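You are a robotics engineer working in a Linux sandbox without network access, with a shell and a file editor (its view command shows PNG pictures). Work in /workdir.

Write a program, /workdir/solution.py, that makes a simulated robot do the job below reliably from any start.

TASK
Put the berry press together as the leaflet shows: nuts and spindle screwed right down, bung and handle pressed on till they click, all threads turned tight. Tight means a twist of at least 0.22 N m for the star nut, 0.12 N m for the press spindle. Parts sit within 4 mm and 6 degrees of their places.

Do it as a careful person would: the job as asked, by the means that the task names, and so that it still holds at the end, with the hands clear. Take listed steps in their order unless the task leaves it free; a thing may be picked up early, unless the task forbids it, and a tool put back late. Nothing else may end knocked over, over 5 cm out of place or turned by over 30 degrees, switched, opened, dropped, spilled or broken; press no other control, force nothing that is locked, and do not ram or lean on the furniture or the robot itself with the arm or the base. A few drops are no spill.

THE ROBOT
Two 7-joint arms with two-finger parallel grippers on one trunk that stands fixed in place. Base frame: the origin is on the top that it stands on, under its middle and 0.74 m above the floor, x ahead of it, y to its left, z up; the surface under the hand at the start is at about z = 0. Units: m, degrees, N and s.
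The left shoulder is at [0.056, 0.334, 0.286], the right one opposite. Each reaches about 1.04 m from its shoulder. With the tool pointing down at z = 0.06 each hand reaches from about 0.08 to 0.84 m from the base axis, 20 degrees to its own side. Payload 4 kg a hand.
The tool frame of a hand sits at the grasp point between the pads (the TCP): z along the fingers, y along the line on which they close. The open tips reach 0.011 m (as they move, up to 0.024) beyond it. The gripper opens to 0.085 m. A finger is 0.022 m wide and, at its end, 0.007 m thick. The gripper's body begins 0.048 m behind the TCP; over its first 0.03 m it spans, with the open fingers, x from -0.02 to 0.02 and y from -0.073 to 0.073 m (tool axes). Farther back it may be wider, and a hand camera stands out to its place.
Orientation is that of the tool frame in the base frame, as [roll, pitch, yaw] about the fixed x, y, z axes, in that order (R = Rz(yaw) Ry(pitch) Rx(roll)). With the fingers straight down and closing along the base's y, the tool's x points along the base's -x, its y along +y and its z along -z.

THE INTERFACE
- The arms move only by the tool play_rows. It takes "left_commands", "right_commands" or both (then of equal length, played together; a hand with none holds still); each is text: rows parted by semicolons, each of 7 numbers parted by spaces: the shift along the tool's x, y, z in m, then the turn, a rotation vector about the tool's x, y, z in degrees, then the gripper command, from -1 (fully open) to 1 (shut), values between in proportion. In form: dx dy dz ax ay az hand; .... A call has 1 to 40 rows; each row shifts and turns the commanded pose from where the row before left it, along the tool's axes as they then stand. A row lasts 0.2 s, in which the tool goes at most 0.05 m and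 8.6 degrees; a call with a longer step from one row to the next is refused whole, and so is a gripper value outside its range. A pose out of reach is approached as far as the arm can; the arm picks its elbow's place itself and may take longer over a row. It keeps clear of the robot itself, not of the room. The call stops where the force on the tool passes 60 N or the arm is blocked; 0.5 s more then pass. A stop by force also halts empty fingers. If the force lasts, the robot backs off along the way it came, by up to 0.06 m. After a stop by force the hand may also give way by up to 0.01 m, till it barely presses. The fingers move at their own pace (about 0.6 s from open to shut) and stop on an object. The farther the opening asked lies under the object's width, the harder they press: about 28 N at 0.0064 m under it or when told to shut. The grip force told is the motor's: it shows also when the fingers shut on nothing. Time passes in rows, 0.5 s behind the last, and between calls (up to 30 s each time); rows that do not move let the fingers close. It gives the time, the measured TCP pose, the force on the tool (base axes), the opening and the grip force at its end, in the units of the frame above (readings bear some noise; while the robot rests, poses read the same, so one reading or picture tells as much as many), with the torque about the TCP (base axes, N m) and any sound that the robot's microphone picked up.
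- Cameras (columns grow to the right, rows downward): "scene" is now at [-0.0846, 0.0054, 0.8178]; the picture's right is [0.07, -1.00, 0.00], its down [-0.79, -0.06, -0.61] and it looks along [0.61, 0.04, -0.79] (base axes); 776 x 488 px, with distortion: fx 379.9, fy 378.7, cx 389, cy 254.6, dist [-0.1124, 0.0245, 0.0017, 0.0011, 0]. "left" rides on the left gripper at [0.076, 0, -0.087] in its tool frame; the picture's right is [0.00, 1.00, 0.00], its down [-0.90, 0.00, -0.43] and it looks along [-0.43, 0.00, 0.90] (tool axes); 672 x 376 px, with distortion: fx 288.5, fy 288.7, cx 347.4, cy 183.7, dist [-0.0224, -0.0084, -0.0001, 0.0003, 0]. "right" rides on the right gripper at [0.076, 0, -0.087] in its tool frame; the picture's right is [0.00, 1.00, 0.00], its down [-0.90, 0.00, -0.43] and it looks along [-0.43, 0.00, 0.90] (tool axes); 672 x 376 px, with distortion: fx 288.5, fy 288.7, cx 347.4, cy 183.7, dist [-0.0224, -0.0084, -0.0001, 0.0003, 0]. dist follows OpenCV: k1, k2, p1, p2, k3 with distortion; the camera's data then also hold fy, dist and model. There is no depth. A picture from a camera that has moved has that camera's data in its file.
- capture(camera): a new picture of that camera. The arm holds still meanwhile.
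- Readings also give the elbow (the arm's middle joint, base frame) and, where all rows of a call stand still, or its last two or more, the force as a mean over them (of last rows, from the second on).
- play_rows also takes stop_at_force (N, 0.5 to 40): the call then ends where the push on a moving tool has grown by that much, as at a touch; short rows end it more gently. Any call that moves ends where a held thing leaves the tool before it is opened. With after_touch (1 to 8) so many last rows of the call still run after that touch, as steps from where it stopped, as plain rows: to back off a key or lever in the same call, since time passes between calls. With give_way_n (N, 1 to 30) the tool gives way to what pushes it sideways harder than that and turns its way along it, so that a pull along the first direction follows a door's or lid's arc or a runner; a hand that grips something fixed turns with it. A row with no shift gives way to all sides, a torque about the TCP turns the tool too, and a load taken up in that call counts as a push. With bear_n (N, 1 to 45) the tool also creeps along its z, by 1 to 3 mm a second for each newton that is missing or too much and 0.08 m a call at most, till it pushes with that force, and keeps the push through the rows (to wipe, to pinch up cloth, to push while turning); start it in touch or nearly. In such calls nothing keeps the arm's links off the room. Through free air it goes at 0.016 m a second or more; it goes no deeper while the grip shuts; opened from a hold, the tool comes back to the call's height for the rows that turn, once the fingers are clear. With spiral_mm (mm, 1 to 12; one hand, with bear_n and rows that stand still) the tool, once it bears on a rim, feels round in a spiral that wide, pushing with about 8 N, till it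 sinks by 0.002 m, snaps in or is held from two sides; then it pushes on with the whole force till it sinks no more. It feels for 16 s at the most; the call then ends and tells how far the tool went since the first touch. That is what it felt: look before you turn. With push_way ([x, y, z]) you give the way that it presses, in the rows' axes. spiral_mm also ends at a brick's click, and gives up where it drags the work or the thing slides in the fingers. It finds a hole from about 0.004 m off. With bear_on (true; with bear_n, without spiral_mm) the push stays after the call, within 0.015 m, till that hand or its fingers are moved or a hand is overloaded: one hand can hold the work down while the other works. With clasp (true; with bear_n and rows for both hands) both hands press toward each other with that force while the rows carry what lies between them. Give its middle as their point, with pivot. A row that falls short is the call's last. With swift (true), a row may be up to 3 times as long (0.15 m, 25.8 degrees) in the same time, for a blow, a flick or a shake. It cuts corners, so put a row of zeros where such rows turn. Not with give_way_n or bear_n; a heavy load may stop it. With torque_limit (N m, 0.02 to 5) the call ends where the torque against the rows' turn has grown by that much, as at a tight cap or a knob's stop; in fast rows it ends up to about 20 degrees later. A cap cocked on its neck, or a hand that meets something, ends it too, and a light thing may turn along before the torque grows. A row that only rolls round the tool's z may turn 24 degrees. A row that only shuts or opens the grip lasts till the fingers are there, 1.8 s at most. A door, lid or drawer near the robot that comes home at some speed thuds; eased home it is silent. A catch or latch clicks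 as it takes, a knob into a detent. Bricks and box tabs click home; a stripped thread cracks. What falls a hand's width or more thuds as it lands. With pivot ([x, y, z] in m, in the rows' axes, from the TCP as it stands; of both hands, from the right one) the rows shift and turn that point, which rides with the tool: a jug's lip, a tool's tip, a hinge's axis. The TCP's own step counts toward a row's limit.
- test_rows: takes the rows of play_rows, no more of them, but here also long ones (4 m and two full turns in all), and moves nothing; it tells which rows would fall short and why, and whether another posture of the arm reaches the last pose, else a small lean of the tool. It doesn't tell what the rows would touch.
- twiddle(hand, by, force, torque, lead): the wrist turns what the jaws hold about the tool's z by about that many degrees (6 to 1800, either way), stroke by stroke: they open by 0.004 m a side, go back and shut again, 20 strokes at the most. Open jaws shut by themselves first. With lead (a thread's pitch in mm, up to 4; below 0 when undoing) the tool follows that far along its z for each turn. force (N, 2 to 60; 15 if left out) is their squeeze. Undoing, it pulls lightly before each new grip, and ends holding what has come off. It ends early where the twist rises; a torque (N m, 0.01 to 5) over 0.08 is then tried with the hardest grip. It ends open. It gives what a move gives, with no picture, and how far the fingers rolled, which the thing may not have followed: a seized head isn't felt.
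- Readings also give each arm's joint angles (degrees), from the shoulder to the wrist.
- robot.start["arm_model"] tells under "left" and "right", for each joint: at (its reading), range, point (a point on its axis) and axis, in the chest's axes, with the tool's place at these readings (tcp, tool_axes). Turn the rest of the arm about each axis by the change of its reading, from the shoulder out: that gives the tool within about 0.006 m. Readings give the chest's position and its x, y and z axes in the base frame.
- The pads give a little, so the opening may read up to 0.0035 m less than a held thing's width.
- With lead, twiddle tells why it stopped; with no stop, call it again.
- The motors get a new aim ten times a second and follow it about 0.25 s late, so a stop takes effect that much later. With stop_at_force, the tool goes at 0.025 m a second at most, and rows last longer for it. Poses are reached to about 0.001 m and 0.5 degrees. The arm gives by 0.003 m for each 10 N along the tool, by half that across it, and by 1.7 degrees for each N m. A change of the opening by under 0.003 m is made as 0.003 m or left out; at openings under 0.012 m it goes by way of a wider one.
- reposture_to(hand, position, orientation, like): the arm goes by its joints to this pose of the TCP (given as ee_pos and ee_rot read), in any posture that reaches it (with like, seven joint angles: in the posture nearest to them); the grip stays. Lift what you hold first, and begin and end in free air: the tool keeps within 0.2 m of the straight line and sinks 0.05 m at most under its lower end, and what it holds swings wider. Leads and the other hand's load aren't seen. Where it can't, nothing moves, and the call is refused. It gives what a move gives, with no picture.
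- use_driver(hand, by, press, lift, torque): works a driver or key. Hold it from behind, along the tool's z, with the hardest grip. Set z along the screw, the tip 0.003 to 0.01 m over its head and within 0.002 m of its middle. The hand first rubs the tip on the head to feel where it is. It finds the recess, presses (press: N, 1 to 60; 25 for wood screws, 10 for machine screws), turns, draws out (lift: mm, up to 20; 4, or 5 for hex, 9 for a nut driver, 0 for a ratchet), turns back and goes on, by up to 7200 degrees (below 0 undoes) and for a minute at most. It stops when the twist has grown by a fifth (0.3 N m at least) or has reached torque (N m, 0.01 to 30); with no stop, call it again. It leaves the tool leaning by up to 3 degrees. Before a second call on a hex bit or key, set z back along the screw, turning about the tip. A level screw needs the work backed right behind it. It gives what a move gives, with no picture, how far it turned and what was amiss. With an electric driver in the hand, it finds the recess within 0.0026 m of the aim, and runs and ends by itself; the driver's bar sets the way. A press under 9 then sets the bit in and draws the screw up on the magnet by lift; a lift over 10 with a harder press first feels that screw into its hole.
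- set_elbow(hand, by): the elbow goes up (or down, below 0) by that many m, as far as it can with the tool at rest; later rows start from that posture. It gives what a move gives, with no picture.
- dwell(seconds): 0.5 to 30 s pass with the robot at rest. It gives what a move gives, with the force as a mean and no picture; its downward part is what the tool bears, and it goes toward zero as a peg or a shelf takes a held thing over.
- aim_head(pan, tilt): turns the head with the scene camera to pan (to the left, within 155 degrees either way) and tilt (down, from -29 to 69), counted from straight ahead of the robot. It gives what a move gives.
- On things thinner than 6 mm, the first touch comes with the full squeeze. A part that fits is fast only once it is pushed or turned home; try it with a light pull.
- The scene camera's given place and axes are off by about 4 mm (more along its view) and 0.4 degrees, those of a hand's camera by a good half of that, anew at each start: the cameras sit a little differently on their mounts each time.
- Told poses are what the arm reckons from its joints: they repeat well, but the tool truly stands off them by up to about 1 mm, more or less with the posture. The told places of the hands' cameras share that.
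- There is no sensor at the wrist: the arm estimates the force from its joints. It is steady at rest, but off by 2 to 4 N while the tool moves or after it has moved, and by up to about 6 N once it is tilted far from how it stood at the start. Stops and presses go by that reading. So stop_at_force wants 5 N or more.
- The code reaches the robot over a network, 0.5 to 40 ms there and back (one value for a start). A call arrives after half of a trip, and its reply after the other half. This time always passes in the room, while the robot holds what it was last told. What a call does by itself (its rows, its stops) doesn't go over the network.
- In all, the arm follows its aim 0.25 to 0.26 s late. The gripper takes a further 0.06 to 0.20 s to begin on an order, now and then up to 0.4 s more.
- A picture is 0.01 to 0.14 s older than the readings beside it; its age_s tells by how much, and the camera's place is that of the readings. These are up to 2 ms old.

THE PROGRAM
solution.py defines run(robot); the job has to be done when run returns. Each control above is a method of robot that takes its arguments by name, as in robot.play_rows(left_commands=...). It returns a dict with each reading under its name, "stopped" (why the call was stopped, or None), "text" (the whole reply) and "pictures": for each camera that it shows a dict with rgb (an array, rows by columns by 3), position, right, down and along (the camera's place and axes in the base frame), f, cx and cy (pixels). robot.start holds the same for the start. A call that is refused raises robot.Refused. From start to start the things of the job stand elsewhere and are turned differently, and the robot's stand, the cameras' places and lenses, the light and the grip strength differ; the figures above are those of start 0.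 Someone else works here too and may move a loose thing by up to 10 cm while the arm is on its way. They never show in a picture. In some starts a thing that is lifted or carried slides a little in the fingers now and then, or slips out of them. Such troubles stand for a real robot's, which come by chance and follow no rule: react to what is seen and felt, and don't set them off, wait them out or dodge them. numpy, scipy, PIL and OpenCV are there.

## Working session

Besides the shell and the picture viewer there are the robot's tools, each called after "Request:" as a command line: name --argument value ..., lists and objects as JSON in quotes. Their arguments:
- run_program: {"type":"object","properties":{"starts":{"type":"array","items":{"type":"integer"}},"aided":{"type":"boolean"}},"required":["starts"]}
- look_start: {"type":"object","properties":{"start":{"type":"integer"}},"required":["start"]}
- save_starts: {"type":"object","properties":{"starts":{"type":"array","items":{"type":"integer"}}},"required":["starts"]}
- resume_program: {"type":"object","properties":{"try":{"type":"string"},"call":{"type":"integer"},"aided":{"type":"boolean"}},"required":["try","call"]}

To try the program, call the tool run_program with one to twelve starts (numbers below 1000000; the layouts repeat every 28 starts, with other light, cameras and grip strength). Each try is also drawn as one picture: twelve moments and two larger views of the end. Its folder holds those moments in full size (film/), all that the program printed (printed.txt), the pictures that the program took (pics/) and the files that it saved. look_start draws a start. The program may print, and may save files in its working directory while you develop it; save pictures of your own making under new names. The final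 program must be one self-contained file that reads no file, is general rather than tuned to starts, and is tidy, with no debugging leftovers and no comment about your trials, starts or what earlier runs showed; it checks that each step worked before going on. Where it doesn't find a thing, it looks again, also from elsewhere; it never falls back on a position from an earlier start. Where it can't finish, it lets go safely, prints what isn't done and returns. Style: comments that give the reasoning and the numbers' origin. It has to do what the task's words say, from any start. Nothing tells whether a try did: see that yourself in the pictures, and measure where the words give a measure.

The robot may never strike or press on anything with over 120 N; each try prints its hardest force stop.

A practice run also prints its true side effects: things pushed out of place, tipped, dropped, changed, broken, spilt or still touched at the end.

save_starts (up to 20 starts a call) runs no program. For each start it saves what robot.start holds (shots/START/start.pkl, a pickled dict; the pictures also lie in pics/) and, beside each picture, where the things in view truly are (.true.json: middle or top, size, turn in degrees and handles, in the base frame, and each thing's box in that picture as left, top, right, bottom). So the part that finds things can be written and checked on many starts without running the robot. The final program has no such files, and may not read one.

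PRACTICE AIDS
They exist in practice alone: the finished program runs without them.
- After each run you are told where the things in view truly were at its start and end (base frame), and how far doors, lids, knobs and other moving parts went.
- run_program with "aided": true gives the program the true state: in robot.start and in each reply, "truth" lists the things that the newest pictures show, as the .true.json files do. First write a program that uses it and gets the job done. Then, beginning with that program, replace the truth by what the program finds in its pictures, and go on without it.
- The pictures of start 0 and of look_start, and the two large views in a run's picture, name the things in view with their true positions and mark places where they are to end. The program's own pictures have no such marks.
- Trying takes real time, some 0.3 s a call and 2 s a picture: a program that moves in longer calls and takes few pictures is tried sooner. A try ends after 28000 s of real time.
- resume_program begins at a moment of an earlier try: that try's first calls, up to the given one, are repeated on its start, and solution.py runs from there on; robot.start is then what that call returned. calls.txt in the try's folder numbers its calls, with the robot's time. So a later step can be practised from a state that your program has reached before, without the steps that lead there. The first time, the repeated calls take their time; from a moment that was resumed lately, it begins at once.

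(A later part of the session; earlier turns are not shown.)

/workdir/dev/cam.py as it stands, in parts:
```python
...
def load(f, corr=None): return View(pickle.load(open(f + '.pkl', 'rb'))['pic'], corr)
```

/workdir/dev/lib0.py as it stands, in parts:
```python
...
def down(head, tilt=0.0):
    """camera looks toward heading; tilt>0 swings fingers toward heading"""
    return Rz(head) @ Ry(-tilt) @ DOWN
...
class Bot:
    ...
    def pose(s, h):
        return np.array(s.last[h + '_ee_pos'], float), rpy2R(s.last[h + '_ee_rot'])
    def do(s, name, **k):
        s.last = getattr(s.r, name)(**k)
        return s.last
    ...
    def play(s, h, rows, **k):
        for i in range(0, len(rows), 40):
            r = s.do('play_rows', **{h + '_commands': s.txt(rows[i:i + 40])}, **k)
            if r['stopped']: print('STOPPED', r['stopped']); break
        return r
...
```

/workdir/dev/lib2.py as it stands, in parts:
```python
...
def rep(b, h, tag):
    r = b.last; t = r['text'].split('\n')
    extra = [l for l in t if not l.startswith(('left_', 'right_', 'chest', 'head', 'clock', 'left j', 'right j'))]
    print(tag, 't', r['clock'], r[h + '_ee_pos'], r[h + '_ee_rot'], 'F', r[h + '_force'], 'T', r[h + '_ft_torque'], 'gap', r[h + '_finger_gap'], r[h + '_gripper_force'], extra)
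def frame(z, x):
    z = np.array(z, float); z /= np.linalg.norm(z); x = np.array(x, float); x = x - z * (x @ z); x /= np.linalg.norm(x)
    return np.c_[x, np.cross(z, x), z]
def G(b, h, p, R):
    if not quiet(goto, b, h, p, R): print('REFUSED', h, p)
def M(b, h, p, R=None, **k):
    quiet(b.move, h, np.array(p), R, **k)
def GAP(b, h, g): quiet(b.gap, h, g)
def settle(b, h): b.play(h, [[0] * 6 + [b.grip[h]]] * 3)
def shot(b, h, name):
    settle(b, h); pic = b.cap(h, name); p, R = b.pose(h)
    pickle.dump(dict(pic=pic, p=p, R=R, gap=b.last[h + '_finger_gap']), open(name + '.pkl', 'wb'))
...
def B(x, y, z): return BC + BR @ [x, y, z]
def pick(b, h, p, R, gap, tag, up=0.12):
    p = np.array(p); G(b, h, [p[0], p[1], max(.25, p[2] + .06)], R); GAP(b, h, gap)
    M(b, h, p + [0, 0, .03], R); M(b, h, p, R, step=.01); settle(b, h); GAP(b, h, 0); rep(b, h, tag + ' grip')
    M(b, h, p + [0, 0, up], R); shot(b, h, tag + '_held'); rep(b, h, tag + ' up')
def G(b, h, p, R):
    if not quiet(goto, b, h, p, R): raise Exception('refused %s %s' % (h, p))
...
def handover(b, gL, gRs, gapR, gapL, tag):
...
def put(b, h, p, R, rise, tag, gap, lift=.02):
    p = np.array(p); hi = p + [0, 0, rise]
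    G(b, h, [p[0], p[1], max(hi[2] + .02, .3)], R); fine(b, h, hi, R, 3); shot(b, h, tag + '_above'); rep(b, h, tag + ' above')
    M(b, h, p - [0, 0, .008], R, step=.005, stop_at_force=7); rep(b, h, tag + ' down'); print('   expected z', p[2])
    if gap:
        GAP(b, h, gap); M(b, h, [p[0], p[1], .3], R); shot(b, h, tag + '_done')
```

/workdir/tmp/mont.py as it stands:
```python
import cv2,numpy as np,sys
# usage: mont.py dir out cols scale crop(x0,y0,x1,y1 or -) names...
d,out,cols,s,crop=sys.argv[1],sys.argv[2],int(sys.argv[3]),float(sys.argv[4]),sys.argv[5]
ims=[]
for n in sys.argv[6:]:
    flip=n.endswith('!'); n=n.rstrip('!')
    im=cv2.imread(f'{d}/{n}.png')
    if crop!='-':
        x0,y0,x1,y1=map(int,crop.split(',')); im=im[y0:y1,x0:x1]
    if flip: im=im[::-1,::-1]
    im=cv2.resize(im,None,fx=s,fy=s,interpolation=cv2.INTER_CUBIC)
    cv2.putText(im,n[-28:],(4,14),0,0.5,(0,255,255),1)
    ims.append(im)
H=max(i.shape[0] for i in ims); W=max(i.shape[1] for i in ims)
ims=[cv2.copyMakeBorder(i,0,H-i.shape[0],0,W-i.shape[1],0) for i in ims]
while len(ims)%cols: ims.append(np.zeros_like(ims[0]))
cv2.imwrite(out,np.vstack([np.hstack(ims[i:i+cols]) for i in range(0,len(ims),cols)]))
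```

Request:
resume_program --try "012_start0" --call 117

```text
start 0: the program ran to its end; ended at 453 s after 76 calls; force stops 0; side effects: press nut0 is still touched; picture: runs/013_start0/film.png
truly, at the start (base frame, m): berry press base middle [0.462, 0.033, 0.089], turned 97.0 degrees; drain plate middle [0.643, -0.177, 0.024], turned -88.0 degrees; press basket middle [0.682, -0.336, 0.052], turned -51.0 degrees; wooden ram middle [0.43, -0.251, 0.055], turned -146.0 degrees; press yoke middle [0.529, 0.319, 0.02], turned 97.0 degrees; spacer sleeve middle [0.436, 0.231, 0.075], turned 95.0 degrees; spacer sleeve middle [0.43, 0.3, 0.075], turned 95.0 degrees; star nut middle [0.635, 0.249, 0.02], turned 95.0 degrees; star nut middle [0.661, 0.322, 0.02], turned -131.0 degrees; press spindle middle [0.434, 0.421, 0.021], turned -64.0 degrees; press handle middle [0.554, 0.483, 0.021], turned -34.0 degrees; outlet bung middle [0.583, 0.365, 0.018], turned 51.0 degrees; berry press leaflet middle [0.202, -0.041, 0.133], turned 101.0 degrees; press fittings board middle [0.526, 0.349, 0.02], turned 95.0 degrees; press parts board middle [0.538, -0.266, 0.005], turned 96.0 degrees
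truly, at the end (base frame, m): berry press base middle [0.462, 0.033, 0.089], turned 97.0 degrees; drain plate middle [0.444, 0.032, 0.037], turned -89.0 degrees; press basket middle [0.443, 0.032, 0.071], turned -52.0 degrees; wooden ram middle [0.443, 0.03, 0.098], turned -146.0 degrees; press yoke middle [0.444, 0.03, 0.161], turned 97.0 degrees; spacer sleeve middle [0.433, 0.116, 0.084], turned 95.0 degrees; spacer sleeve middle [0.454, -0.053, 0.084], turned 95.0 degrees; star nut middle [0.434, 0.115, 0.177], turned 94.0 degrees; star nut middle [0.661, 0.322, 0.02], turned -131.0 degrees; press spindle middle [0.438, 0.423, 0.021], turned 4.0 degrees; press handle middle [0.554, 0.483, 0.021], turned -34.0 degrees; outlet bung middle [0.52, 0.041, 0.046], turned -167.0 degrees; berry press leaflet middle [0.202, -0.041, 0.133], turned 101.0 degrees; press parts board middle [0.538, -0.266, 0.005], turned 96.0 degrees; press fittings board middle [0.526, 0.349, 0.02], turned 95.0 degrees; yellow t-shirt middle [0.279, -0.568, 0.032], its own corners (two of the hem, then the upper outer ends) [[0.275, -0.489, 0.001], [0.283, -0.561, 0.001], [0.181, -0.617, 0.001], [0.356, -0.513, 0.001]], the middle of its top edge [0.257, -0.652, 0.005], 21% lying open
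.5] T [-0.08, -0.05, -0.07] gap 0.032 27.7 []
  fine 2 [0.3 0.4 0.6]
nut1 above t 241.2 [0.4335, 0.1161, 0.2244] [-180.0, -0.3, -85.3] F [-1.8, -0.9, 1.0] T [0.27, -0.12, -0.11] gap 0.032 27.4 []
nut1 down t 243.1 [0.4332, 0.1158, 0.2006] [179.9, 0.3, -85.3] F [0.4, 0.5, 1.7] T [-0.04, 0.09, 0.04] gap 0.032 27.6 ["stopped in row 6 (left hand): the force on the tool changed by as much as was asked; the commanded pose now lies on the row's line, as far along as the tool got"]
   expected z 0.204
bear t 245.6 [0.4332, 0.1158, 0.2006] [179.9, 0.3, -85.3] F [0.2, 0.5, 3.7] T [-0.04, 0.13, 0.03] gap 0.032 27.4 []
tw t 277.7 [0.4335, 0.1145, 0.1993] [179.7, 0.8, -84.9] F [-0.1, 0.3, 0.7] T [0.04, 0.08, -0.09] gap 0.048 0.0 ['fingers rolled: 360.0', 'strokes: 4']
{'stopped': None, 'clock': 277.7, 'head pan, tilt': [4.1, 52.3], 'fingers rolled': 360.0, 'strokes': 4, 'pictures': {}} [5.4, 28.0, -36.3, 97.1, 18.9, 61.9, 37.1]
tw t 312.9 [0.4335, 0.1138, 0.1977] [179.7, 0.7, -85.1] F [-0.4, -0.3, 1.8] T [0.16, 0.07, -0.03] gap 0.048 0.1 ['fingers rolled: 360.0', 'strokes: 4']
{'stopped': None, 'clock': 312.9, 'head pan, tilt': [4.1, 52.3], 'fingers rolled': 360.0, 'strokes': 4, 'pictures': {}} [6.4, 27.7, -34.6, 97.3, 17.8, 61.3, 38.3]
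tw t 347.8 [0.4335, 0.1143, 0.1961] [179.8, 0.8, -85.6] F [-0.5, -0.3, 0.7] T [0.05, 0.0, 0.03] gap 0.048 0.0 ['fingers rolled: 360.0', 'strokes: 4']
{'stopped': None, 'clock': 347.8, 'head pan, tilt': [4.1, 52.3], 'fingers rolled': 360.0, 'strokes': 4, 'pictures': {}} [7.2, 27.5, -33.5, 97.5, 17.5, 60.9, 39.1]
tw t 382.6 [0.4334, 0.1142, 0.1954] [179.7, 0.7, -85.7] F [-1.5, 0.0, 1.1] T [0.2, -0.01, 0.07] gap 0.048 0.0 ['fingers rolled: 360.0', 'strokes: 4']
{'stopped': None, 'clock': 382.6, 'head pan, tilt': [4.1, 52.3], 'fingers rolled': 360.0, 'strokes': 4, 'pictures': {}} [7.4, 27.5, -33.0, 97.6, 17.2, 60.7, 39.6]
tw t 416.4 [0.4336, 0.1147, 0.1943] [178.8, 1.5, -86.1] F [-0.4, 0.7, 2.1] T [-0.11, 0.04, -0.04] gap 0.048 0.1 ['fingers rolled: 360.0', 'strokes: 4']
{'stopped': None, 'clock': 416.4, 'head pan, tilt': [4.1, 52.3], 'fingers rolled': 360.0, 'strokes': 4, 'pictures': {}} [9.9, 27.7, -29.7, 96.5, 15.5, 61.8, 41.5]
tw t 451.4 [0.433, 0.1142, 0.1932] [179.1, 1.4, -85.9] F [-1.1, -0.6, 0.7] T [0.08, -0.09, -0.1] gap 0.048 0.0 ['fingers rolled: 360.0', 'strokes: 4']
{'stopped': None, 'clock': 451.4, 'head pan, tilt': [4.1, 52.3], 'fingers rolled': 360.0, 'strokes': 4, 'pictures': {}} [10.2, 27.5, -29.4, 97.0, 15.5, 61.2, 41.1]
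```

```bash
cd /workdir; cut -c1-260 runs/013_start0/printed.txt | head -16; python3 tmp/mont.py runs/013_start0 tmp/a.png 3 0.9 80,0,620,376 yoke_held yoke_above yoke_done nut1_above nut1_touch nut1_tw0 nut1_tw1 nut1_tw3 nut1_tw5
```

```text
sl2 grip t 176.1 [0.4309, 0.3002, 0.1369] [-179.8, -0.1, -83.0] F [0.2, -0.9, 1.3] T [0.21, -0.03, 0.11] gap 0.0188 27.9 []
sl2 up t 178.7 [0.43, 0.2989, 0.3361] [-179.9, 0.3, -83.0] F [-0.7, -0.7, 0.0] T [0.17, -0.03, -0.09] gap 0.0188 27.5 []
  fine 1 [ 0.3 -0.3 -0.3]
sl2 above t 186.0 [0.454, -0.0534, 0.3136] [-179.8, -0.2, -82.6] F [-1.7, 0.6, 0.4] T [-0.09, -0.22, 0.06] gap 0.0188 27.5 []
sl2 down t 193.9 [0.454, -0.0542, 0.1459] [-179.8, 0.3, -83.1] F [-1.2, 0.6, 1.7] T [-0.14, -0.17, 0.03] gap 0.0188 27.7 ["stopped in row 36 (left hand): the force on the tool changed by as much as was asked; the commanded pose now lies on the row's line, as f
   expected z 0.14400000000000002
yoke grip t 206.3 [0.5286, 0.32, 0.0351] [180.0, -0.4, -83.2] F [-0.4, -0.4, 0.6] T [0.12, 0.01, -0.08] gap 0.03 26.8 []
yoke up t 209.3 [0.5287, 0.3179, 0.2849] [-179.8, 0.2, -82.8] F [0.3, -0.6, -2.6] T [0.25, 0.16, -0.03] gap 0.03 27.7 []
  fine 2 [ 0.4 -0.3 -0.4]
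yoke above t 216.4 [0.4438, 0.031, 0.2136] [179.9, 0.1, -83.1] F [-1.1, -0.2, -2.1] T [0.04, -0.03, 0.13] gap 0.03 28.2 []
yoke down t 218.9 [0.4432, 0.0311, 0.176] [-179.7, -0.4, -83.1] F [-0.3, 0.2, -0.5] T [0.12, 0.09, -0.04] gap 0.03 27.8 ["stopped in row 10 (left hand): the force on the tool changed by as much as was asked; the commanded pose now lies on the row's line, as fa
   expected z 0.174
nut1 grip t 231.4 [0.6343, 0.2488, 0.0349] [-179.9, -0.3, -85.2] F [-1.2, -0.5, 0.8] T [0.11, -0.14, 0.02] gap 0.032 27.9 []
nut1 up t 234.4 [0.6363, 0.2497, 0.2864] [179.7, 0.0, -84.8] F [-0.5, 0.9, 1.5] T [-0.08, -0.05, -0.07] gap 0.032 27.7 []
  fine 2 [0.3 0.4 0.6]
nut1 above t 241.2 [0.4335, 0.1161, 0.2244] [-180.0, -0.3, -85.3] F [-1.8, -0.9, 1.0] T [0.27, -0.12, -0.11] gap 0.032 27.4 []
```

View /workdir/tmp/a.png

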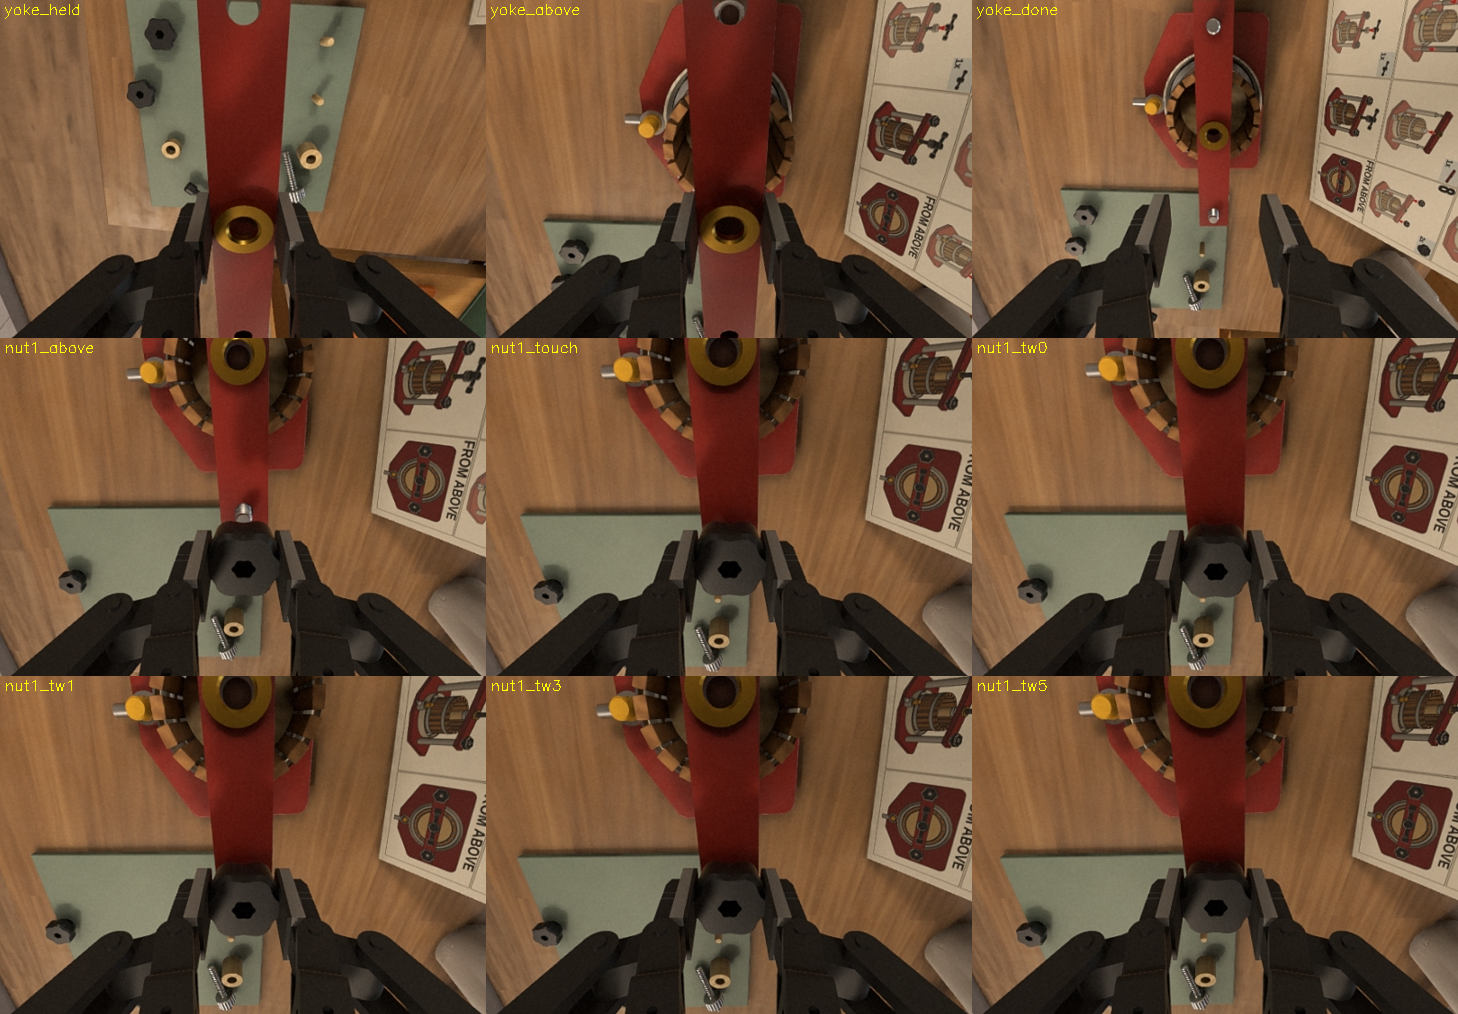

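```bash
cd /workdir; tail -2 runs/013_start0/calls.txt; cat > dev/e9.py <<'EOF'
def run(robot):
    b = Bot(robot); h = 'left'; b.grip[h] = 1 - 2 * .048 / .085
    for k in range(3):
        r = b.do('twiddle', hand=h, by=360, force=15, lead=1.5, torque=0.3); rep(b, h, 'tw'); print(r['text'][:300])
        shot(b, h, 'nut1_tw%d' % k)
        if r['fingers rolled'] < 340: break
    r = b.do('twiddle', hand=h, by=90, force=15, lead=1.5, torque=0.4); rep(b, h, 'tw again')
    p, R = b.pose(h); M(b, h, p + [0, 0, .08], R)
    R = down(109)
    pick(b, h, [.661, .322, .009 + .027], R, .05, 'nut2', .25)
    R = down(30)
    put(b, h, B(-.085, 0, .177 + .027), R, .02, 'nut2', 0)
    p0, R0 = b.pose(h); print(b.last['left_joint angles'])
    b.play(h, [[0] * 6 + [1]] * 2, bear_n=5); rep(b, h, 'bear')
    for k in range(12):
        M(b, h, b.pose(h)[0], R0)
        r = b.play(h, [[0, 0, 0, 0, 0, -20, b.grip[h]]] * 0 + [[0, 0, 0, 0, 0, 0, b.grip[h]]])
        break
    GAP(b, h, .046)
    for k in range(10):
        b.play(h, [[0, 0, 0, 0, 0, -24, b.grip[h]]] * 10 + [[0] * 6 + [b.grip[h]]]); rep(b, h, 'back')
        GAP(b, h, 0); rep(b, h, 'shut')
        r = b.play(h, [[0, 0, 0.0001, 0, 0, 24, b.grip[h]]] * 10, torque_limit=0.25); rep(b, h, 'turn'); print(r['left_joint angles'])
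        GAP(b, h, .046)
        if r['stopped']: break
    shot(b, h, 'nut2_end')
    p, R = b.pose(h); M(b, h, p + [0, 0, .08], R)
EOF
cat dev/lib0.py dev/lib1.py dev/lib2.py dev/e9.py > solution.py
```

```text
192 452.9 s play_rows
193 452.9 s capture
```

Request:
resume_program --try "013_start0" --call 193

```text
start 0: the program ran to its end; ended at 603 s after 66 calls; force stops 0; side effects: none; picture: runs/014_start0/film.png
truly, at the start (base frame, m): berry press base middle [0.462, 0.033, 0.089], turned 97.0 degrees; drain plate middle [0.643, -0.177, 0.024], turned -88.0 degrees; press basket middle [0.682, -0.336, 0.052], turned -51.0 degrees; wooden ram middle [0.43, -0.251, 0.055], turned -146.0 degrees; press yoke middle [0.529, 0.319, 0.02], turned 97.0 degrees; spacer sleeve middle [0.436, 0.231, 0.075], turned 95.0 degrees; spacer sleeve middle [0.43, 0.3, 0.075], turned 95.0 degrees; star nut middle [0.635, 0.249, 0.02], turned 95.0 degrees; star nut middle [0.661, 0.322, 0.02], turned -131.0 degrees; press spindle middle [0.434, 0.421, 0.021], turned -64.0 degrees; press handle middle [0.554, 0.483, 0.021], turned -34.0 degrees; outlet bung middle [0.583, 0.365, 0.018], turned 51.0 degrees; berry press leaflet middle [0.202, -0.041, 0.133], turned 101.0 degrees; press fittings board middle [0.526, 0.349, 0.02], turned 95.0 degrees; press parts board middle [0.538, -0.266, 0.005], turned 96.0 degrees
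truly, at the end (base frame, m): berry press base middle [0.462, 0.033, 0.089], turned 97.0 degrees; drain plate middle [0.444, 0.032, 0.037], turned -90.0 degrees; press basket middle [0.443, 0.032, 0.071], turned -52.0 degrees; wooden ram middle [0.443, 0.03, 0.098], turned -146.0 degrees; press yoke middle [0.444, 0.031, 0.161], turned 97.0 degrees; spacer sleeve middle [0.433, 0.116, 0.084], turned 95.0 degrees; spacer sleeve middle [0.454, -0.053, 0.084], turned 91.0 degrees; star nut middle [0.455, -0.053, 0.177], turned 135.0 degrees; press spindle middle [0.438, 0.423, 0.021], turned 4.0 degrees; press handle middle [0.554, 0.483, 0.021], turned -34.0 degrees; outlet bung middle [0.52, 0.041, 0.046], turned -167.0 degrees; press parts board middle [0.538, -0.266, 0.005], turned 96.0 degrees; berry press leaflet middle [0.202, -0.041, 0.133], turned 101.0 degrees; yellow t-shirt middle [0.279, -0.568, 0.032], its own corners (two of the hem, then the upper outer ends) [[0.275, -0.489, 0.001], [0.283, -0.561, 0.001], [0.181, -0.617, 0.001], [0.356, -0.513, 0.001]], the middle of its top edge [0.257, -0.652, 0.005], 21% lying open
0.1978] [-180.0, -0.1, 89.9] F [-0.6, -1.1, 2.6] T [0.13, -0.1, -0.06] gap 0.032 27.6 []
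turn t 551.6 [0.4533, -0.0544, 0.1973] [-179.8, -0.1, -150.5] F [-4.3, -2.9, 1.1] T [-0.04, -0.12, -0.11] gap 0.032 27.7 []
[13.2, 59.0, -77.3, 72.2, 56.7, 88.5, 69.0]
back t 557.0 [0.4543, -0.0527, 0.1958] [179.9, -0.1, 90.2] F [-0.6, -0.8, 1.0] T [0.16, -0.1, -0.02] gap 0.046 0.1 []
shut t 558.6 [0.4543, -0.0529, 0.1964] [179.9, -0.1, 90.2] F [-0.6, -0.7, 1.1] T [0.22, -0.07, -0.14] gap 0.032 27.7 []
turn t 563.9 [0.4528, -0.0545, 0.1961] [-179.9, -0.2, -150.1] F [-2.1, -3.0, 1.3] T [-0.05, -0.02, 0.04] gap 0.032 27.6 []
[12.9, 61.0, -80.7, 72.1, 59.6, 90.7, 67.2]
back t 568.5 [0.4543, -0.0525, 0.1948] [-179.9, -0.4, 90.2] F [-1.1, 0.2, 2.0] T [0.05, 0.09, -0.06] gap 0.046 0.0 []
shut t 569.8 [0.4543, -0.0524, 0.1956] [-179.9, -0.4, 90.2] F [-1.5, -0.7, 0.6] T [0.22, -0.11, -0.06] gap 0.0324 28.3 []
turn t 573.3 [0.4526, -0.0548, 0.1951] [-179.6, -0.2, -150.5] F [-4.1, -2.1, 2.3] T [0.14, -0.06, -0.07] gap 0.032 28.0 []
[12.8, 60.8, -80.4, 72.6, 59.3, 90.0, 67.6]
back t 578.2 [0.4538, -0.0527, 0.1946] [-180.0, -0.1, 90.1] F [-0.8, -0.8, 0.9] T [0.32, -0.19, -0.01] gap 0.046 0.2 []
shut t 579.6 [0.4542, -0.0526, 0.1948] [179.9, 0.0, 90.1] F [-0.6, 0.1, 1.1] T [0.16, -0.34, -0.03] gap 0.032 27.9 []
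turn t 583.1 [0.4528, -0.0547, 0.1942] [-179.7, -0.1, -150.5] F [-2.0, -3.0, 2.9] T [0.13, -0.03, -0.13] gap 0.032 27.4 []
[12.8, 60.8, -80.2, 72.6, 59.4, 90.0, 67.6]
back t 587.7 [0.4542, -0.0526, 0.1934] [180.0, 0.0, 90.4] F [-1.4, -1.3, 1.2] T [0.16, -0.22, 0.0] gap 0.046 0.0 []
shut t 589.3 [0.4543, -0.0526, 0.1934] [180.0, 0.0, 90.1] F [-1.0, -0.9, 1.8] T [0.23, -0.09, -0.1] gap 0.032 28.3 []
turn t 592.8 [0.4525, -0.0548, 0.1928] [-179.6, -0.2, -150.1] F [-5.2, -0.6, 0.6] T [-0.02, -0.14, 0.08] gap 0.032 27.7 []
[12.7, 61.0, -80.4, 72.8, 59.5, 89.9, 67.1]
back t 598.1 [0.454, -0.0529, 0.1921] [179.8, -0.4, 90.1] F [0.8, -0.6, 0.9] T [0.18, 0.08, -0.07] gap 0.046 0.1 []
shut t 599.0 [0.4541, -0.0528, 0.1921] [179.8, -0.4, 90.1] F [0.8, -0.5, 1.1] T [0.16, 0.1, -0.06] gap 0.032 28.2 []
STOPPED stopped in row 2 (left hand): the torque grew by the amount asked; the commanded pose is now the measured one
turn t 599.9 [0.4544, -0.053, 0.192] [-180.0, -0.5, 75.3] F [-1.7, 0.5, 4.2] T [0.22, -0.24, -0.32] gap 0.032 27.5 ['stopped in row 2 (left hand): the torque grew by the amount asked; the commanded pose is now the measured one']
[76.8, 52.8, 71.3, 75.2, -48.7, 84.7, -85.2]
```

```bash
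cd /workdir; cut -c1-330 runs/014_start0/printed.txt | head -36; tail -2 runs/014_start0/calls.txt
```

```text
tw t 466.9 [0.4334, 0.1144, 0.1931] [179.3, 0.9, -103.4] F [0.3, -0.2, 1.8] T [0.07, 0.19, -0.03] gap 0.048 0.0 ['fingers rolled: 11.0', 'strokes: 2', 'stopped: the twist at the wrist rose to the torque asked for']
clock: 466.9
left_ee_pos: [0.4334, 0.1144, 0.1931]
left_ee_rot: [179.3, 0.9, -103.4]
left_force: [0.3, -0.2, 1.8]
left_mean force: [0.01, -0.16, 1.94]
left_ft_torque: [0.07, 0.19, -0.03]
left_finger_gap: 0.048
left_gripper_force: 0.0
left_joint angles: [7.4, 28.0, -33.5, 97.5, 17.8, 60.9, 56.5]
left
tw again t 480.0 [0.4334, 0.1147, 0.193] [179.7, 0.9, -115.8] F [-1.4, 0.0, 0.9] T [0.16, -0.09, 0.05] gap 0.048 0.0 ['fingers rolled: 10.0', 'strokes: 2', 'stopped: the twist at the wrist rose to the torque asked for']
nut2 grip t 489.2 [0.6603, 0.3217, 0.0367] [-179.9, 0.0, -71.0] F [-1.3, 0.0, 1.8] T [0.14, -0.15, -0.07] gap 0.032 27.3 []
nut2 up t 492.0 [0.6615, 0.3231, 0.2852] [179.8, 0.1, -71.0] F [-0.9, -1.5, 0.1] T [0.3, -0.08, -0.06] gap 0.032 28.2 []
  fine 0 [-0.2  0.2 -0.1]
nut2 above t 496.8 [0.4534, -0.053, 0.2242] [-179.7, 0.2, -150.3] F [0.3, 0.0, 0.9] T [0.06, 0.06, -0.05] gap 0.032 27.5 []
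nut2 down t 498.8 [0.4547, -0.0538, 0.2024] [179.8, 0.2, -149.8] F [-0.7, -0.3, 4.1] T [0.11, -0.1, 0.09] gap 0.032 27.5 ["stopped in row 6 (left hand): the force on the tool changed by as much as was asked; the commanded pose now lies on the row's line, as far along as the tool got"]
   expected z 0.204
[27.7, 41.5, -32.1, 71.8, 21.9, 72.8, 90.1]
bear t 499.7 [0.4546, -0.0537, 0.2024] [179.9, 0.2, -149.8] F [1.5, -2.5, 4.3] T [0.16, -0.02, 0.08] gap 0.032 28.0 []
back t 506.4 [0.454, -0.0528, 0.2008] [180.0, -0.2, 90.3] F [-1.2, -0.2, 1.9] T [0.11, -0.14, -0.01] gap 0.046 0.1 []
shut t 508.0 [0.4543, -0.0528, 0.2009] [180.0, -0.2, 90.2] F [-1.8, 0.1, 1.5] T [0.09, -0.23, 0.03] gap 0.032 28.3 []
turn t 511.7 [0.4529, -0.0544, 0.2005] [-179.8, -0.2, -150.2] F [-4.1, -3.5, 0.9] T [-0.03, -0.1, 0.03] gap 0.032 27.8 []
[14.1, 55.7, -71.5, 71.8, 51.7, 85.5, 71.4]
back t 516.9 [0.4534, -0.0533, 0.2003] [179.9, -0.1, 90.0] F [-0.2, -0.2, 1.6] T [0.06, 0.1, 0.03] gap 0.046 0.0 []
shut t 518.5 [0.4541, -0.0532, 0.2004] [179.8, -0.1, 90.0] F [2.2, 0.9, 2.2] T [-0.1, 0.04, 0.02] gap 0.032 28.4 []
turn t 522.1 [0.4532, -0.054, 0.2] [-179.8, 0.0, -150.4] F [-2.3, -3.3, 1.9] T [-0.1, -0.03, 0.11] gap 0.032 28.0 []
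[13.2, 59.0, -77.8, 71.9, 57.0, 89.1, 68.8]
back t 527.1 [0.4536, -0.0531, 0.1993] [180.0, -0.1, 90.2] F [-1.7, -0.3, 1.2] T [0.13, -0.2, -0.06] gap 0.046 0.0 []
shut t 528.2 [0.4542, -0.0532, 0.1994] [179.9, 0.0, 90.2] F [1.7, -0.8, 1.4] T [0.06, -0.06, 0.03] gap 0.032 28.5 []
turn t 531.8 [0.4531, -0.0544, 0.1986] [-179.8, 0.0, -150.2] F [-2.2, -3.9, -0.3] T [-0.22, -0.21, 0.01] gap 0.032 27.4 []
[13.2, 59.2, -77.9, 72.0, 57.2, 89.1, 68.5]
back t 537.1 [0.4533, -0.0528, 0.1983] [179.9, -0.3, 90.2] F [-0.7, -0.1, 0.7] T [0.1, -0.02, -0.04] gap 0.046 0.0 []
shut t 538.2 [0.4541, -0.0526, 0.1984] [179.8, -0.3, 90.1] F [0.4, 0.1, 1.4] T [0.1, -0.3, -0.03] gap 0.032 27.9 []
turn t 541.9 [0.4526, -0.0548, 0.1976] [-179.7, -0.2, -150.2] F [-2.3, -2.9, 0.3] T [0.0, 0.12, -0.01] gap 0.032 27.8 []
[13.2, 58.9, -77.4, 72.2, 56.6, 88.5, 68.7]
258 601.9 s capture
259 603.0 s play_rows
```

```bash
cd /workdir; python3 tmp/mont.py runs/013_start0 tmp/a.png 2 2.2 250,120,560,300 yoke_held sl2_held; ls runs/014_start0
```

```text
calls.txt
film
film.png
nut1_tw0.pkl
nut1_tw0.png
nut2_above.pkl
nut2_above.png
nut2_end.pkl
nut2_end.png
nut2_held.pkl
nut2_held.png
pics
printed.txt
solution.py
```

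View /workdir/tmp/a.png

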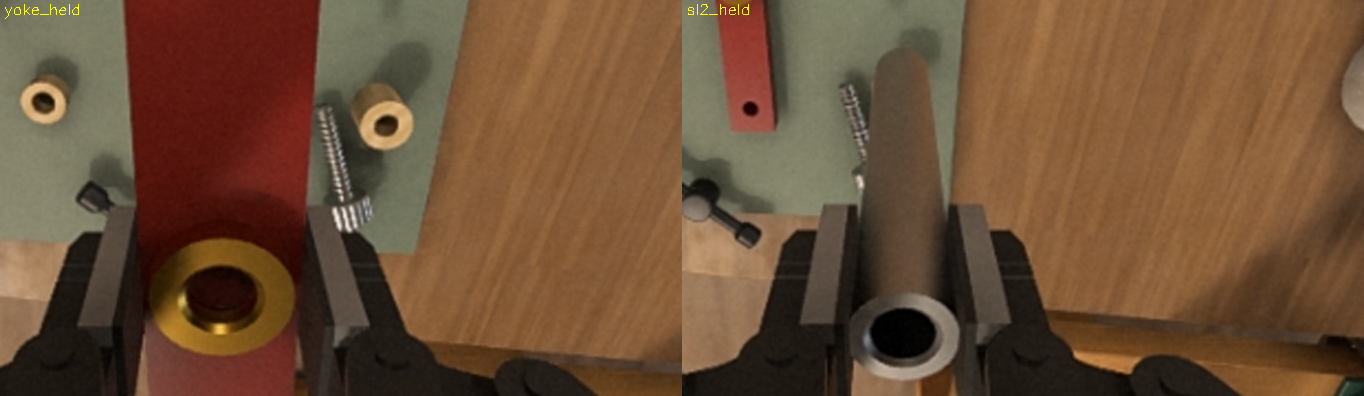

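```bash
cd /workdir; python3 - <<'EOF'
import pickle,numpy as np,cv2
d=pickle.load(open('runs/013_start0/yoke_held.pkl','rb'));p=d['pic']
K=np.array([[p['f'],0,p['cx']],[0,p['fy'],p['cy']],[0,0,1]]);R=np.array([p['right'],p['down'],p['along']]).T
o=np.array(p['position'])+R@np.array([-1.25,-.9,1.4])*1e-3
out=[]
for uv,z in (((397.7,167.7),.015),((410,216.8),.024)):
    x=cv2.undistortPoints(np.array([[uv]],float),K,np.array(p['dist']))[0,0];r=R@np.r_[x,1];out.append(o+r*(z-o[2])/r[2])
print(out,np.linalg.norm(out[1]-out[0]));a=(out[1]-out[0]);a/=np.linalg.norm(a);print(a,out[0]+a*.046)
EOF
cat > dev/e10.py <<'EOF'
def run(robot):
    b = Bot(robot); h = 'left'; b.grip[h] = 1 - 2 * .046 / .085
    p, R = b.pose(h); M(b, h, [.45, .1, .35], R)
    a = AX; c = np.array([.438, .423, .021]); o = c - a * .046
    R = frame([0, 0, -1], -a * [1, 1, 0]); g = o + a * .040
    p0 = np.array([g[0], g[1], .009 + .002 + .0245])
    pick(b, 'left', p0, R, .026, 'sp', .2)
    Rp = frame(a, [0, 0, 1])
    gL = (Rp.T @ R, Rp.T @ (p0 - o))
    handover(b, gL, [(frame([0, 0, -1], [0, s, 0]), np.array([0, 0, .086])) for s in (1, -1)], .045, .03, 'sp')
    h = 'right'; R = down(-83)
    put(b, h, B(0, 0, .172 + .086), R, .02, 'sp', 0)
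    shot(b, h, 'sp_touch')
    b.play(h, [[0] * 6 + [1]] * 2, bear_n=5); rep(b, h, 'bear')
    for k in range(3):
        r = b.do('twiddle', hand=h, by=360, force=15, lead=3.0, torque=0.2); rep(b, h, 'tw'); print(r['right_joint angles'])
        shot(b, h, 'sp_tw%d' % k)
EOF
```

```text
[array([0.45606025, 0.38073555, 0.015     ]), array([0.42615547, 0.44840473, 0.024     ])] 0.07452794088201871
[-0.40125601  0.9079706   0.12076008] [0.43760247 0.4225022  0.02055496]
```

```bash
cd /workdir; sed -i 's/a = AX;/a = np.array([-.4005, .906, .137]); a \/= np.linalg.norm(a);/' dev/e10.py; cat dev/lib0.py dev/lib1.py dev/lib2.py dev/e10.py > solution.py
```

```text
(no output)
```

Request:
resume_program --try "014_start0" --call 259

```text
start 0: the program ran to its end; ended at 753 s after 42 calls; force stops 0; side effects: press spindle is still touched; picture: runs/015_start0/film.png
truly, at the start (base frame, m): berry press base middle [0.462, 0.033, 0.089], turned 97.0 degrees; drain plate middle [0.643, -0.177, 0.024], turned -88.0 degrees; press basket middle [0.682, -0.336, 0.052], turned -51.0 degrees; wooden ram middle [0.43, -0.251, 0.055], turned -146.0 degrees; press yoke middle [0.529, 0.319, 0.02], turned 97.0 degrees; spacer sleeve middle [0.436, 0.231, 0.075], turned 95.0 degrees; spacer sleeve middle [0.43, 0.3, 0.075], turned 95.0 degrees; star nut middle [0.635, 0.249, 0.02], turned 95.0 degrees; star nut middle [0.661, 0.322, 0.02], turned -131.0 degrees; press spindle middle [0.434, 0.421, 0.021], turned -64.0 degrees; press handle middle [0.554, 0.483, 0.021], turned -34.0 degrees; outlet bung middle [0.583, 0.365, 0.018], turned 51.0 degrees; berry press leaflet middle [0.202, -0.041, 0.133], turned 101.0 degrees; press fittings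 board middle [0.526, 0.349, 0.02], turned 95.0 degrees; press parts board middle [0.538, -0.266, 0.005], turned 96.0 degrees
truly, at the end (base frame, m): berry press base middle [0.462, 0.033, 0.089], turned 97.0 degrees; drain plate middle [0.444, 0.032, 0.037], turned -90.0 degrees; press basket middle [0.443, 0.032, 0.071], turned -52.0 degrees; wooden ram middle [0.443, 0.03, 0.098], turned -146.0 degrees; press yoke middle [0.444, 0.031, 0.161], turned 97.0 degrees; spacer sleeve middle [0.433, 0.116, 0.084], turned 95.0 degrees; spacer sleeve middle [0.454, -0.053, 0.084], turned 91.0 degrees; star nut middle [0.434, 0.115, 0.177], turned 63.0 degrees; star nut middle [0.455, -0.053, 0.177], turned 135.0 degrees; press spindle middle [0.444, 0.031, 0.198], turned 22.0 degrees; press handle middle [0.554, 0.483, 0.021], turned -34.0 degrees; outlet bung middle [0.52, 0.041, 0.046], turned -167.0 degrees; berry press leaflet middle [0.202, -0.041, 0.133], turned 101.0 degrees; press fittings board middle [0.526, 0.349, 0.02], turned 95.0 degrees; press parts board middle [0.538, -0.266, 0.005], turned 96.0 degrees
truly, parts that move: citrus press lever turns from 80 (shut) to 0 (open) degrees: 80 at the start, 80 to 80 on the way, 80 at the end
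sp grip t 619.1 [0.4401, 0.4171, 0.0362] [-179.9, -0.2, -66.4] F [-1.6, 0.4, 2.6] T [0.06, -0.32, -0.02] gap 0.0116 27.6 []
sp up t 621.8 [0.4405, 0.4173, 0.2357] [-180.0, 0.0, -66.0] F [-0.2, 0.1, -1.2] T [0.04, -0.04, -0.14] gap 0.0116 27.6 []
handover 159.71493765765905 [-0.49 -0.38  0.79] (np.float64(28.71271553550997), np.float64(41.00799803344336))
pre t 637.3 [0.4984, -0.0176, 0.3584] [160.1, 33.2, -175.2] F [2.2, -2.3, 0.6] T [0.25, 0.24, 0.34] gap 0.0448 0.0 []
at t 639.8 [0.5182, -0.0033, 0.3274] [160.1, 33.2, -175.2] F [2.9, -2.1, -0.6] T [0.19, 0.18, 0.34] gap 0.0448 0.0 []
[ 0.51823743 -0.0028483   0.32762305]
shut t 641.0 [0.5181, -0.003, 0.3276] [160.1, 33.2, -175.2] F [1.7, -1.5, -0.3] T [0.39, 0.17, 0.22] gap 0.0288 27.4 []
shut t 641.0 [0.5353, 0.0282, 0.2973] [125.8, 47.7, 48.9] F [-1.9, -0.1, -0.5] T [0.25, 0.08, 0.14] gap 0.0116 27.6 []
free t 645.0 [0.5184, -0.0029, 0.3282] [160.2, 33.1, -175.2] F [1.8, -0.8, -1.0] T [0.21, -0.08, 0.3] gap 0.0288 28.1 []
  fine 0 [-0.1 -0.1  0.1]
sp above t 658.6 [0.4433, 0.0313, 0.2781] [179.9, 0.1, 96.8] F [-0.4, 1.8, 0.4] T [-0.25, -0.23, -0.07] gap 0.0288 27.8 []
sp down t 660.3 [0.4439, 0.0311, 0.2516] [179.9, -0.2, 96.8] F [-0.4, -1.1, 0.4] T [-0.03, -0.3, -0.05] gap 0.0288 27.6 []
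   expected z 0.258
bear t 662.4 [0.4438, 0.0311, 0.2516] [179.9, -0.2, 96.7] F [0.5, -2.6, 4.9] T [-0.05, -0.26, -0.03] gap 0.0288 27.3 []
tw t 685.1 [0.4443, 0.0306, 0.2475] [179.7, 0.5, -83.0] F [-1.5, 0.2, 0.7] T [-0.07, -0.29, 0.01] gap 0.044 0.1 ['fingers rolled: 360.0', 'strokes: 3']
[55.5, 32.9, 22.6, 74.1, -13.1, 75.5, -115.9]
tw t 718.3 [0.4443, 0.0309, 0.244] [179.6, 0.8, -83.3] F [0.3, -0.7, -0.2] T [0.19, -0.13, 0.15] gap 0.044 0.1 ['fingers rolled: 360.0', 'strokes: 3']
[55.3, 32.9, 22.3, 74.7, -13.3, 74.8, -116.0]
tw t 751.4 [0.444, 0.0306, 0.2411] [179.9, 1.0, -83.5] F [-0.1, -0.2, 0.4] T [0.01, -0.21, 0.01] gap 0.044 0.1 ['fingers rolled: 360.0', 'strokes: 3']
[55.5, 32.8, 22.5, 75.6, -13.4, 73.6, -116.0]
```

```bash
cd /workdir; python3 tmp/mont.py runs/015_start0 tmp/a.png 3 1.3 170,90,520,376 sp_held spho0 spho2 sp_above sp_touch sp_tw2; tail -1 runs/015_start0/calls.txt
cat > dev/e11.py <<'EOF'
def run(robot):
    b = Bot(robot); h = 'right'; b.grip[h] = 1 - 2 * .044 / .085
    for k in range(8):
        r = b.do('twiddle', hand=h, by=360, force=15, lead=3.5, torque=0.2); rep(b, h, 'tw')
        if 'rose' in r['text']: break
    shot(b, h, 'sp_end')
    p, R = b.pose(h); M(b, h, p + [0, 0, .1], R); shot(b, h, 'sp_top')
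    G(b, h, [.45, -.3, .3], down(-83))
    h = 'left'; R = down(146)
    pick(b, h, [.554, .483, .009 + .030], R, .045, 'handle', .3)
    R = down(97)
    put(b, h, B(0, 0, .143 + .092 - .012 + .030), R, .03, 'handle', 0)
    shot(b, h, 'handle_touch')
    b.play(h, [[0] * 6 + [1]] * 10, bear_n=15); rep(b, h, 'bear15')
    b.play(h, [[0] * 6 + [1]] * 10, bear_n=25); rep(b, h, 'bear25'); shot(b, h, 'handle_in')
    GAP(b, h, .045); p, R = b.pose(h); M(b, h, p + [0, 0, .1], R); shot(b, h, 'handle_done')
EOF
cat dev/lib0.py dev/lib1.py dev/lib2.py dev/e11.py > solution.py
```

```text
301 753.1 s capture
```

View /workdir/tmp/a.png

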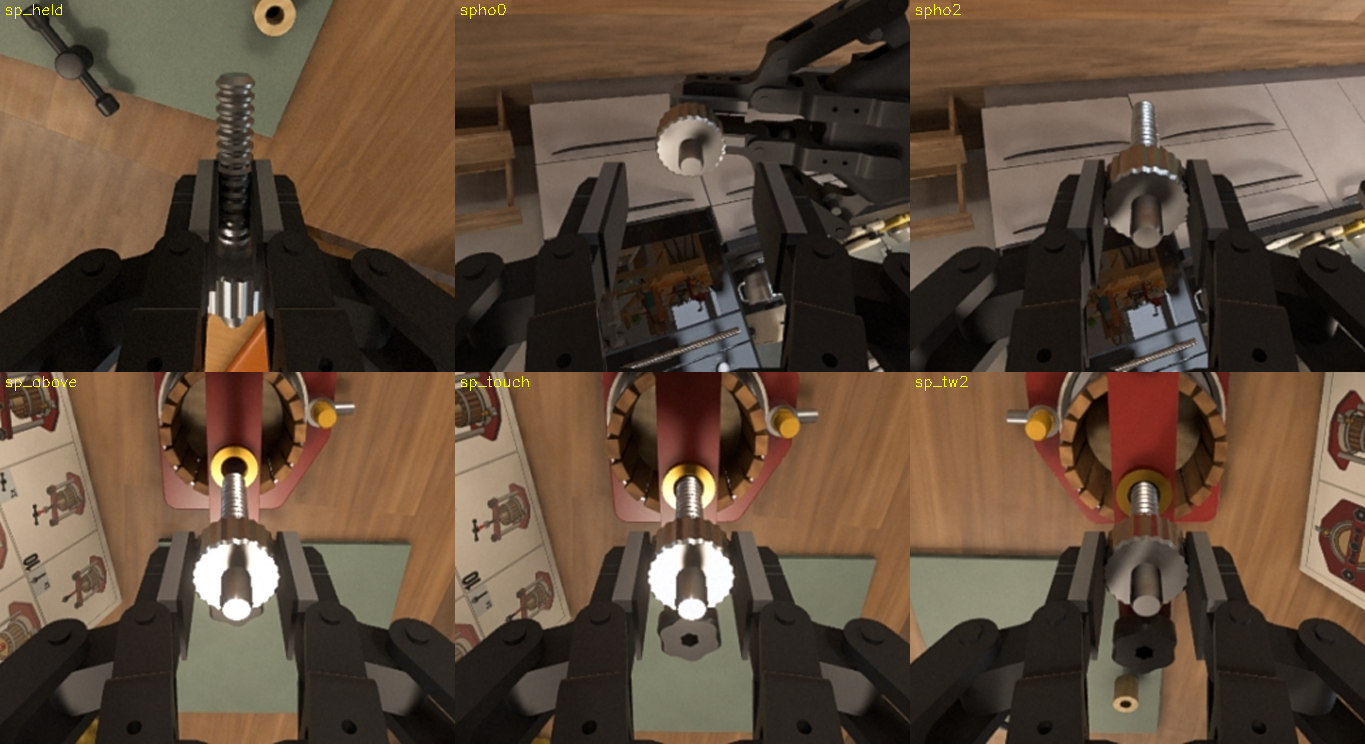

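Request:
resume_program --try "015_start0" --call 301

```text
start 0: the program ran to its end; ended at 868 s after 34 calls; force stops 0; side effects: none; picture: runs/016_start0/film.png
truly, at the start (base frame, m): berry press base middle [0.462, 0.033, 0.089], turned 97.0 degrees; drain plate middle [0.643, -0.177, 0.024], turned -88.0 degrees; press basket middle [0.682, -0.336, 0.052], turned -51.0 degrees; wooden ram middle [0.43, -0.251, 0.055], turned -146.0 degrees; press yoke middle [0.529, 0.319, 0.02], turned 97.0 degrees; spacer sleeve middle [0.436, 0.231, 0.075], turned 95.0 degrees; spacer sleeve middle [0.43, 0.3, 0.075], turned 95.0 degrees; star nut middle [0.635, 0.249, 0.02], turned 95.0 degrees; star nut middle [0.661, 0.322, 0.02], turned -131.0 degrees; press spindle middle [0.434, 0.421, 0.021], turned -64.0 degrees; press handle middle [0.554, 0.483, 0.021], turned -34.0 degrees; outlet bung middle [0.583, 0.365, 0.018], turned 51.0 degrees; berry press leaflet middle [0.202, -0.041, 0.133], turned 101.0 degrees; press fittings board middle [0.526, 0.349, 0.02], turned 95.0 degrees; press parts board middle [0.538, -0.266, 0.005], turned 96.0 degrees
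truly, at the end (base frame, m): berry press base middle [0.462, 0.033, 0.089], turned 97.0 degrees; drain plate middle [0.444, 0.032, 0.037], turned -90.0 degrees; press basket middle [0.443, 0.032, 0.071], turned -52.0 degrees; wooden ram middle [0.443, 0.03, 0.098], turned -146.0 degrees; press yoke middle [0.444, 0.031, 0.161], turned 97.0 degrees; spacer sleeve middle [0.433, 0.116, 0.084], turned 95.0 degrees; spacer sleeve middle [0.454, -0.053, 0.084], turned 91.0 degrees; star nut middle [0.434, 0.115, 0.177], turned 63.0 degrees; star nut middle [0.455, -0.053, 0.177], turned 135.0 degrees; press spindle middle [0.444, 0.031, 0.19], turned 25.0 degrees; press handle middle [0.561, 0.501, 0.021], turned -38.0 degrees; outlet bung middle [0.52, 0.04, 0.046], turned -167.0 degrees; press parts board middle [0.538, -0.266, 0.005], turned 96.0 degrees; berry press leaflet middle [0.202, -0.041, 0.133], turned 101.0 degrees; yellow t-shirt middle [0.279, -0.568, 0.032], its own corners (two of the hem, then the upper outer ends) [[0.275, -0.489, 0.001], [0.283, -0.561, 0.001], [0.181, -0.617, 0.001], [0.356, -0.513, 0.001]], the middle of its top edge [0.257, -0.652, 0.005], 21% lying open
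truly, parts that move: citrus press lever turns from 80 (shut) to 0 (open) degrees: 80 at the start, 80 to 80 on the way, 80 at the end
tw t 784.0 [0.4439, 0.0301, 0.2362] [-179.1, 0.8, -83.3] F [0.5, -0.3, -0.4] T [0.03, -0.09, 0.19] gap 0.044 0.1 ['fingers rolled: 360.0', 'strokes: 3']
tw t 823.6 [0.4443, 0.0302, 0.2322] [-178.9, -0.5, -19.8] F [-0.1, -0.6, 0.2] T [0.22, -0.11, 0.07] gap 0.044 0.0 ['fingers rolled: 325.0', 'strokes: 4', 'stopped: the twist at the wrist rose to the torque asked for']
handle grip t 845.1 [0.5545, 0.4838, 0.0399] [-180.0, 0.0, -34.4] F [-1.1, 0.3, 1.7] T [0.11, -0.03, -0.08] gap 0.024 27.9 []
handle up t 847.5 [0.5544, 0.4828, 0.1882] [180.0, 0.0, -33.9] F [-0.5, -0.3, 0.7] T [0.26, -0.05, -0.12] gap 0.0 21.3 []
  fine 2 [-0.4  0.2 -0.3]
handle above t 854.8 [0.443, 0.0316, 0.2826] [-179.9, -0.1, -83.2] F [-2.0, -1.2, 1.5] T [0.27, -0.15, 0.07] gap 0.0 21.7 []
handle down t 856.8 [0.4434, 0.0314, 0.2601] [-179.9, -0.1, -83.2] F [-1.2, 1.0, 3.4] T [-0.06, -0.03, 0.07] gap 0.0 21.1 ["stopped in row 7 (left hand): the force on the tool changed by as much as was asked; the commanded pose now lies on the row's line, as far along as the tool got"]
   expected z 0.253
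bear15 t 860.4 [0.4433, 0.0313, 0.2601] [-179.7, -0.2, -83.2] F [-3.4, 3.0, 15.1] T [-0.01, 0.0, 0.08] gap 0.0 17.8 []
bear25 t 862.9 [0.4433, 0.0313, 0.26] [-179.5, -0.3, -83.2] F [-4.7, 4.5, 23.9] T [0.04, 0.04, 0.07] gap 0.0 18.4 []
```

```bash
cd /workdir; tail -22 runs/016_start0/calls.txt | head -14; tail -1 runs/016_start0/calls.txt
cat > dev/e12.py <<'EOF'
def run(robot):
    b = Bot(robot); h = 'left'; b.grip[h] = 1 - 2 * .045 / .085
    R = down(142)
    p = np.array([.561, .501, .009 + .028]); G(b, h, [p[0], p[1], .25], R); GAP(b, h, .045); shot(b, h, 'h0')
    M(b, h, p + [0, 0, .03], R); M(b, h, p, R, step=.01); settle(b, h); GAP(b, h, 0); rep(b, h, ' grip'); shot(b, h, 'h1')
    M(b, h, p + [0, 0, .3], R); rep(b, h, 'up'); shot(b, h, 'h2')
    R = down(97)
    put(b, h, B(0, 0, .144 + .092 - .012 + .028), R, .03, 'handle', 0)
    shot(b, h, 'handle_touch')
    b.play(h, [[0] * 6 + [1]] * 10, bear_n=10); rep(b, h, 'bear10')
    b.play(h, [[0] * 6 + [1]] * 10, bear_n=15); rep(b, h, 'bear15')
    b.play(h, [[0] * 6 + [1]] * 10, bear_n=25); rep(b, h, 'bear25'); shot(b, h, 'handle_in')
    GAP(b, h, .045); p, R = b.pose(h); M(b, h, p + [0, 0, .1], R); shot(b, h, 'handle_done')
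EOF
cat dev/lib0.py dev/lib1.py dev/lib2.py dev/e12.py > solution.py
```

```text
314 844.0 s play_rows
315 845.1 s play_rows
316 846.4 s play_rows
317 847.5 s play_rows
318 847.5 s capture
319 850.4 s reposture_to
320 851.5 s play_rows
321 852.6 s play_rows
322 853.7 s play_rows
323 854.8 s play_rows
324 854.8 s capture
325 856.8 s play_rows
326 857.9 s play_rows
327 857.9 s capture
335 867.8 s capture
```

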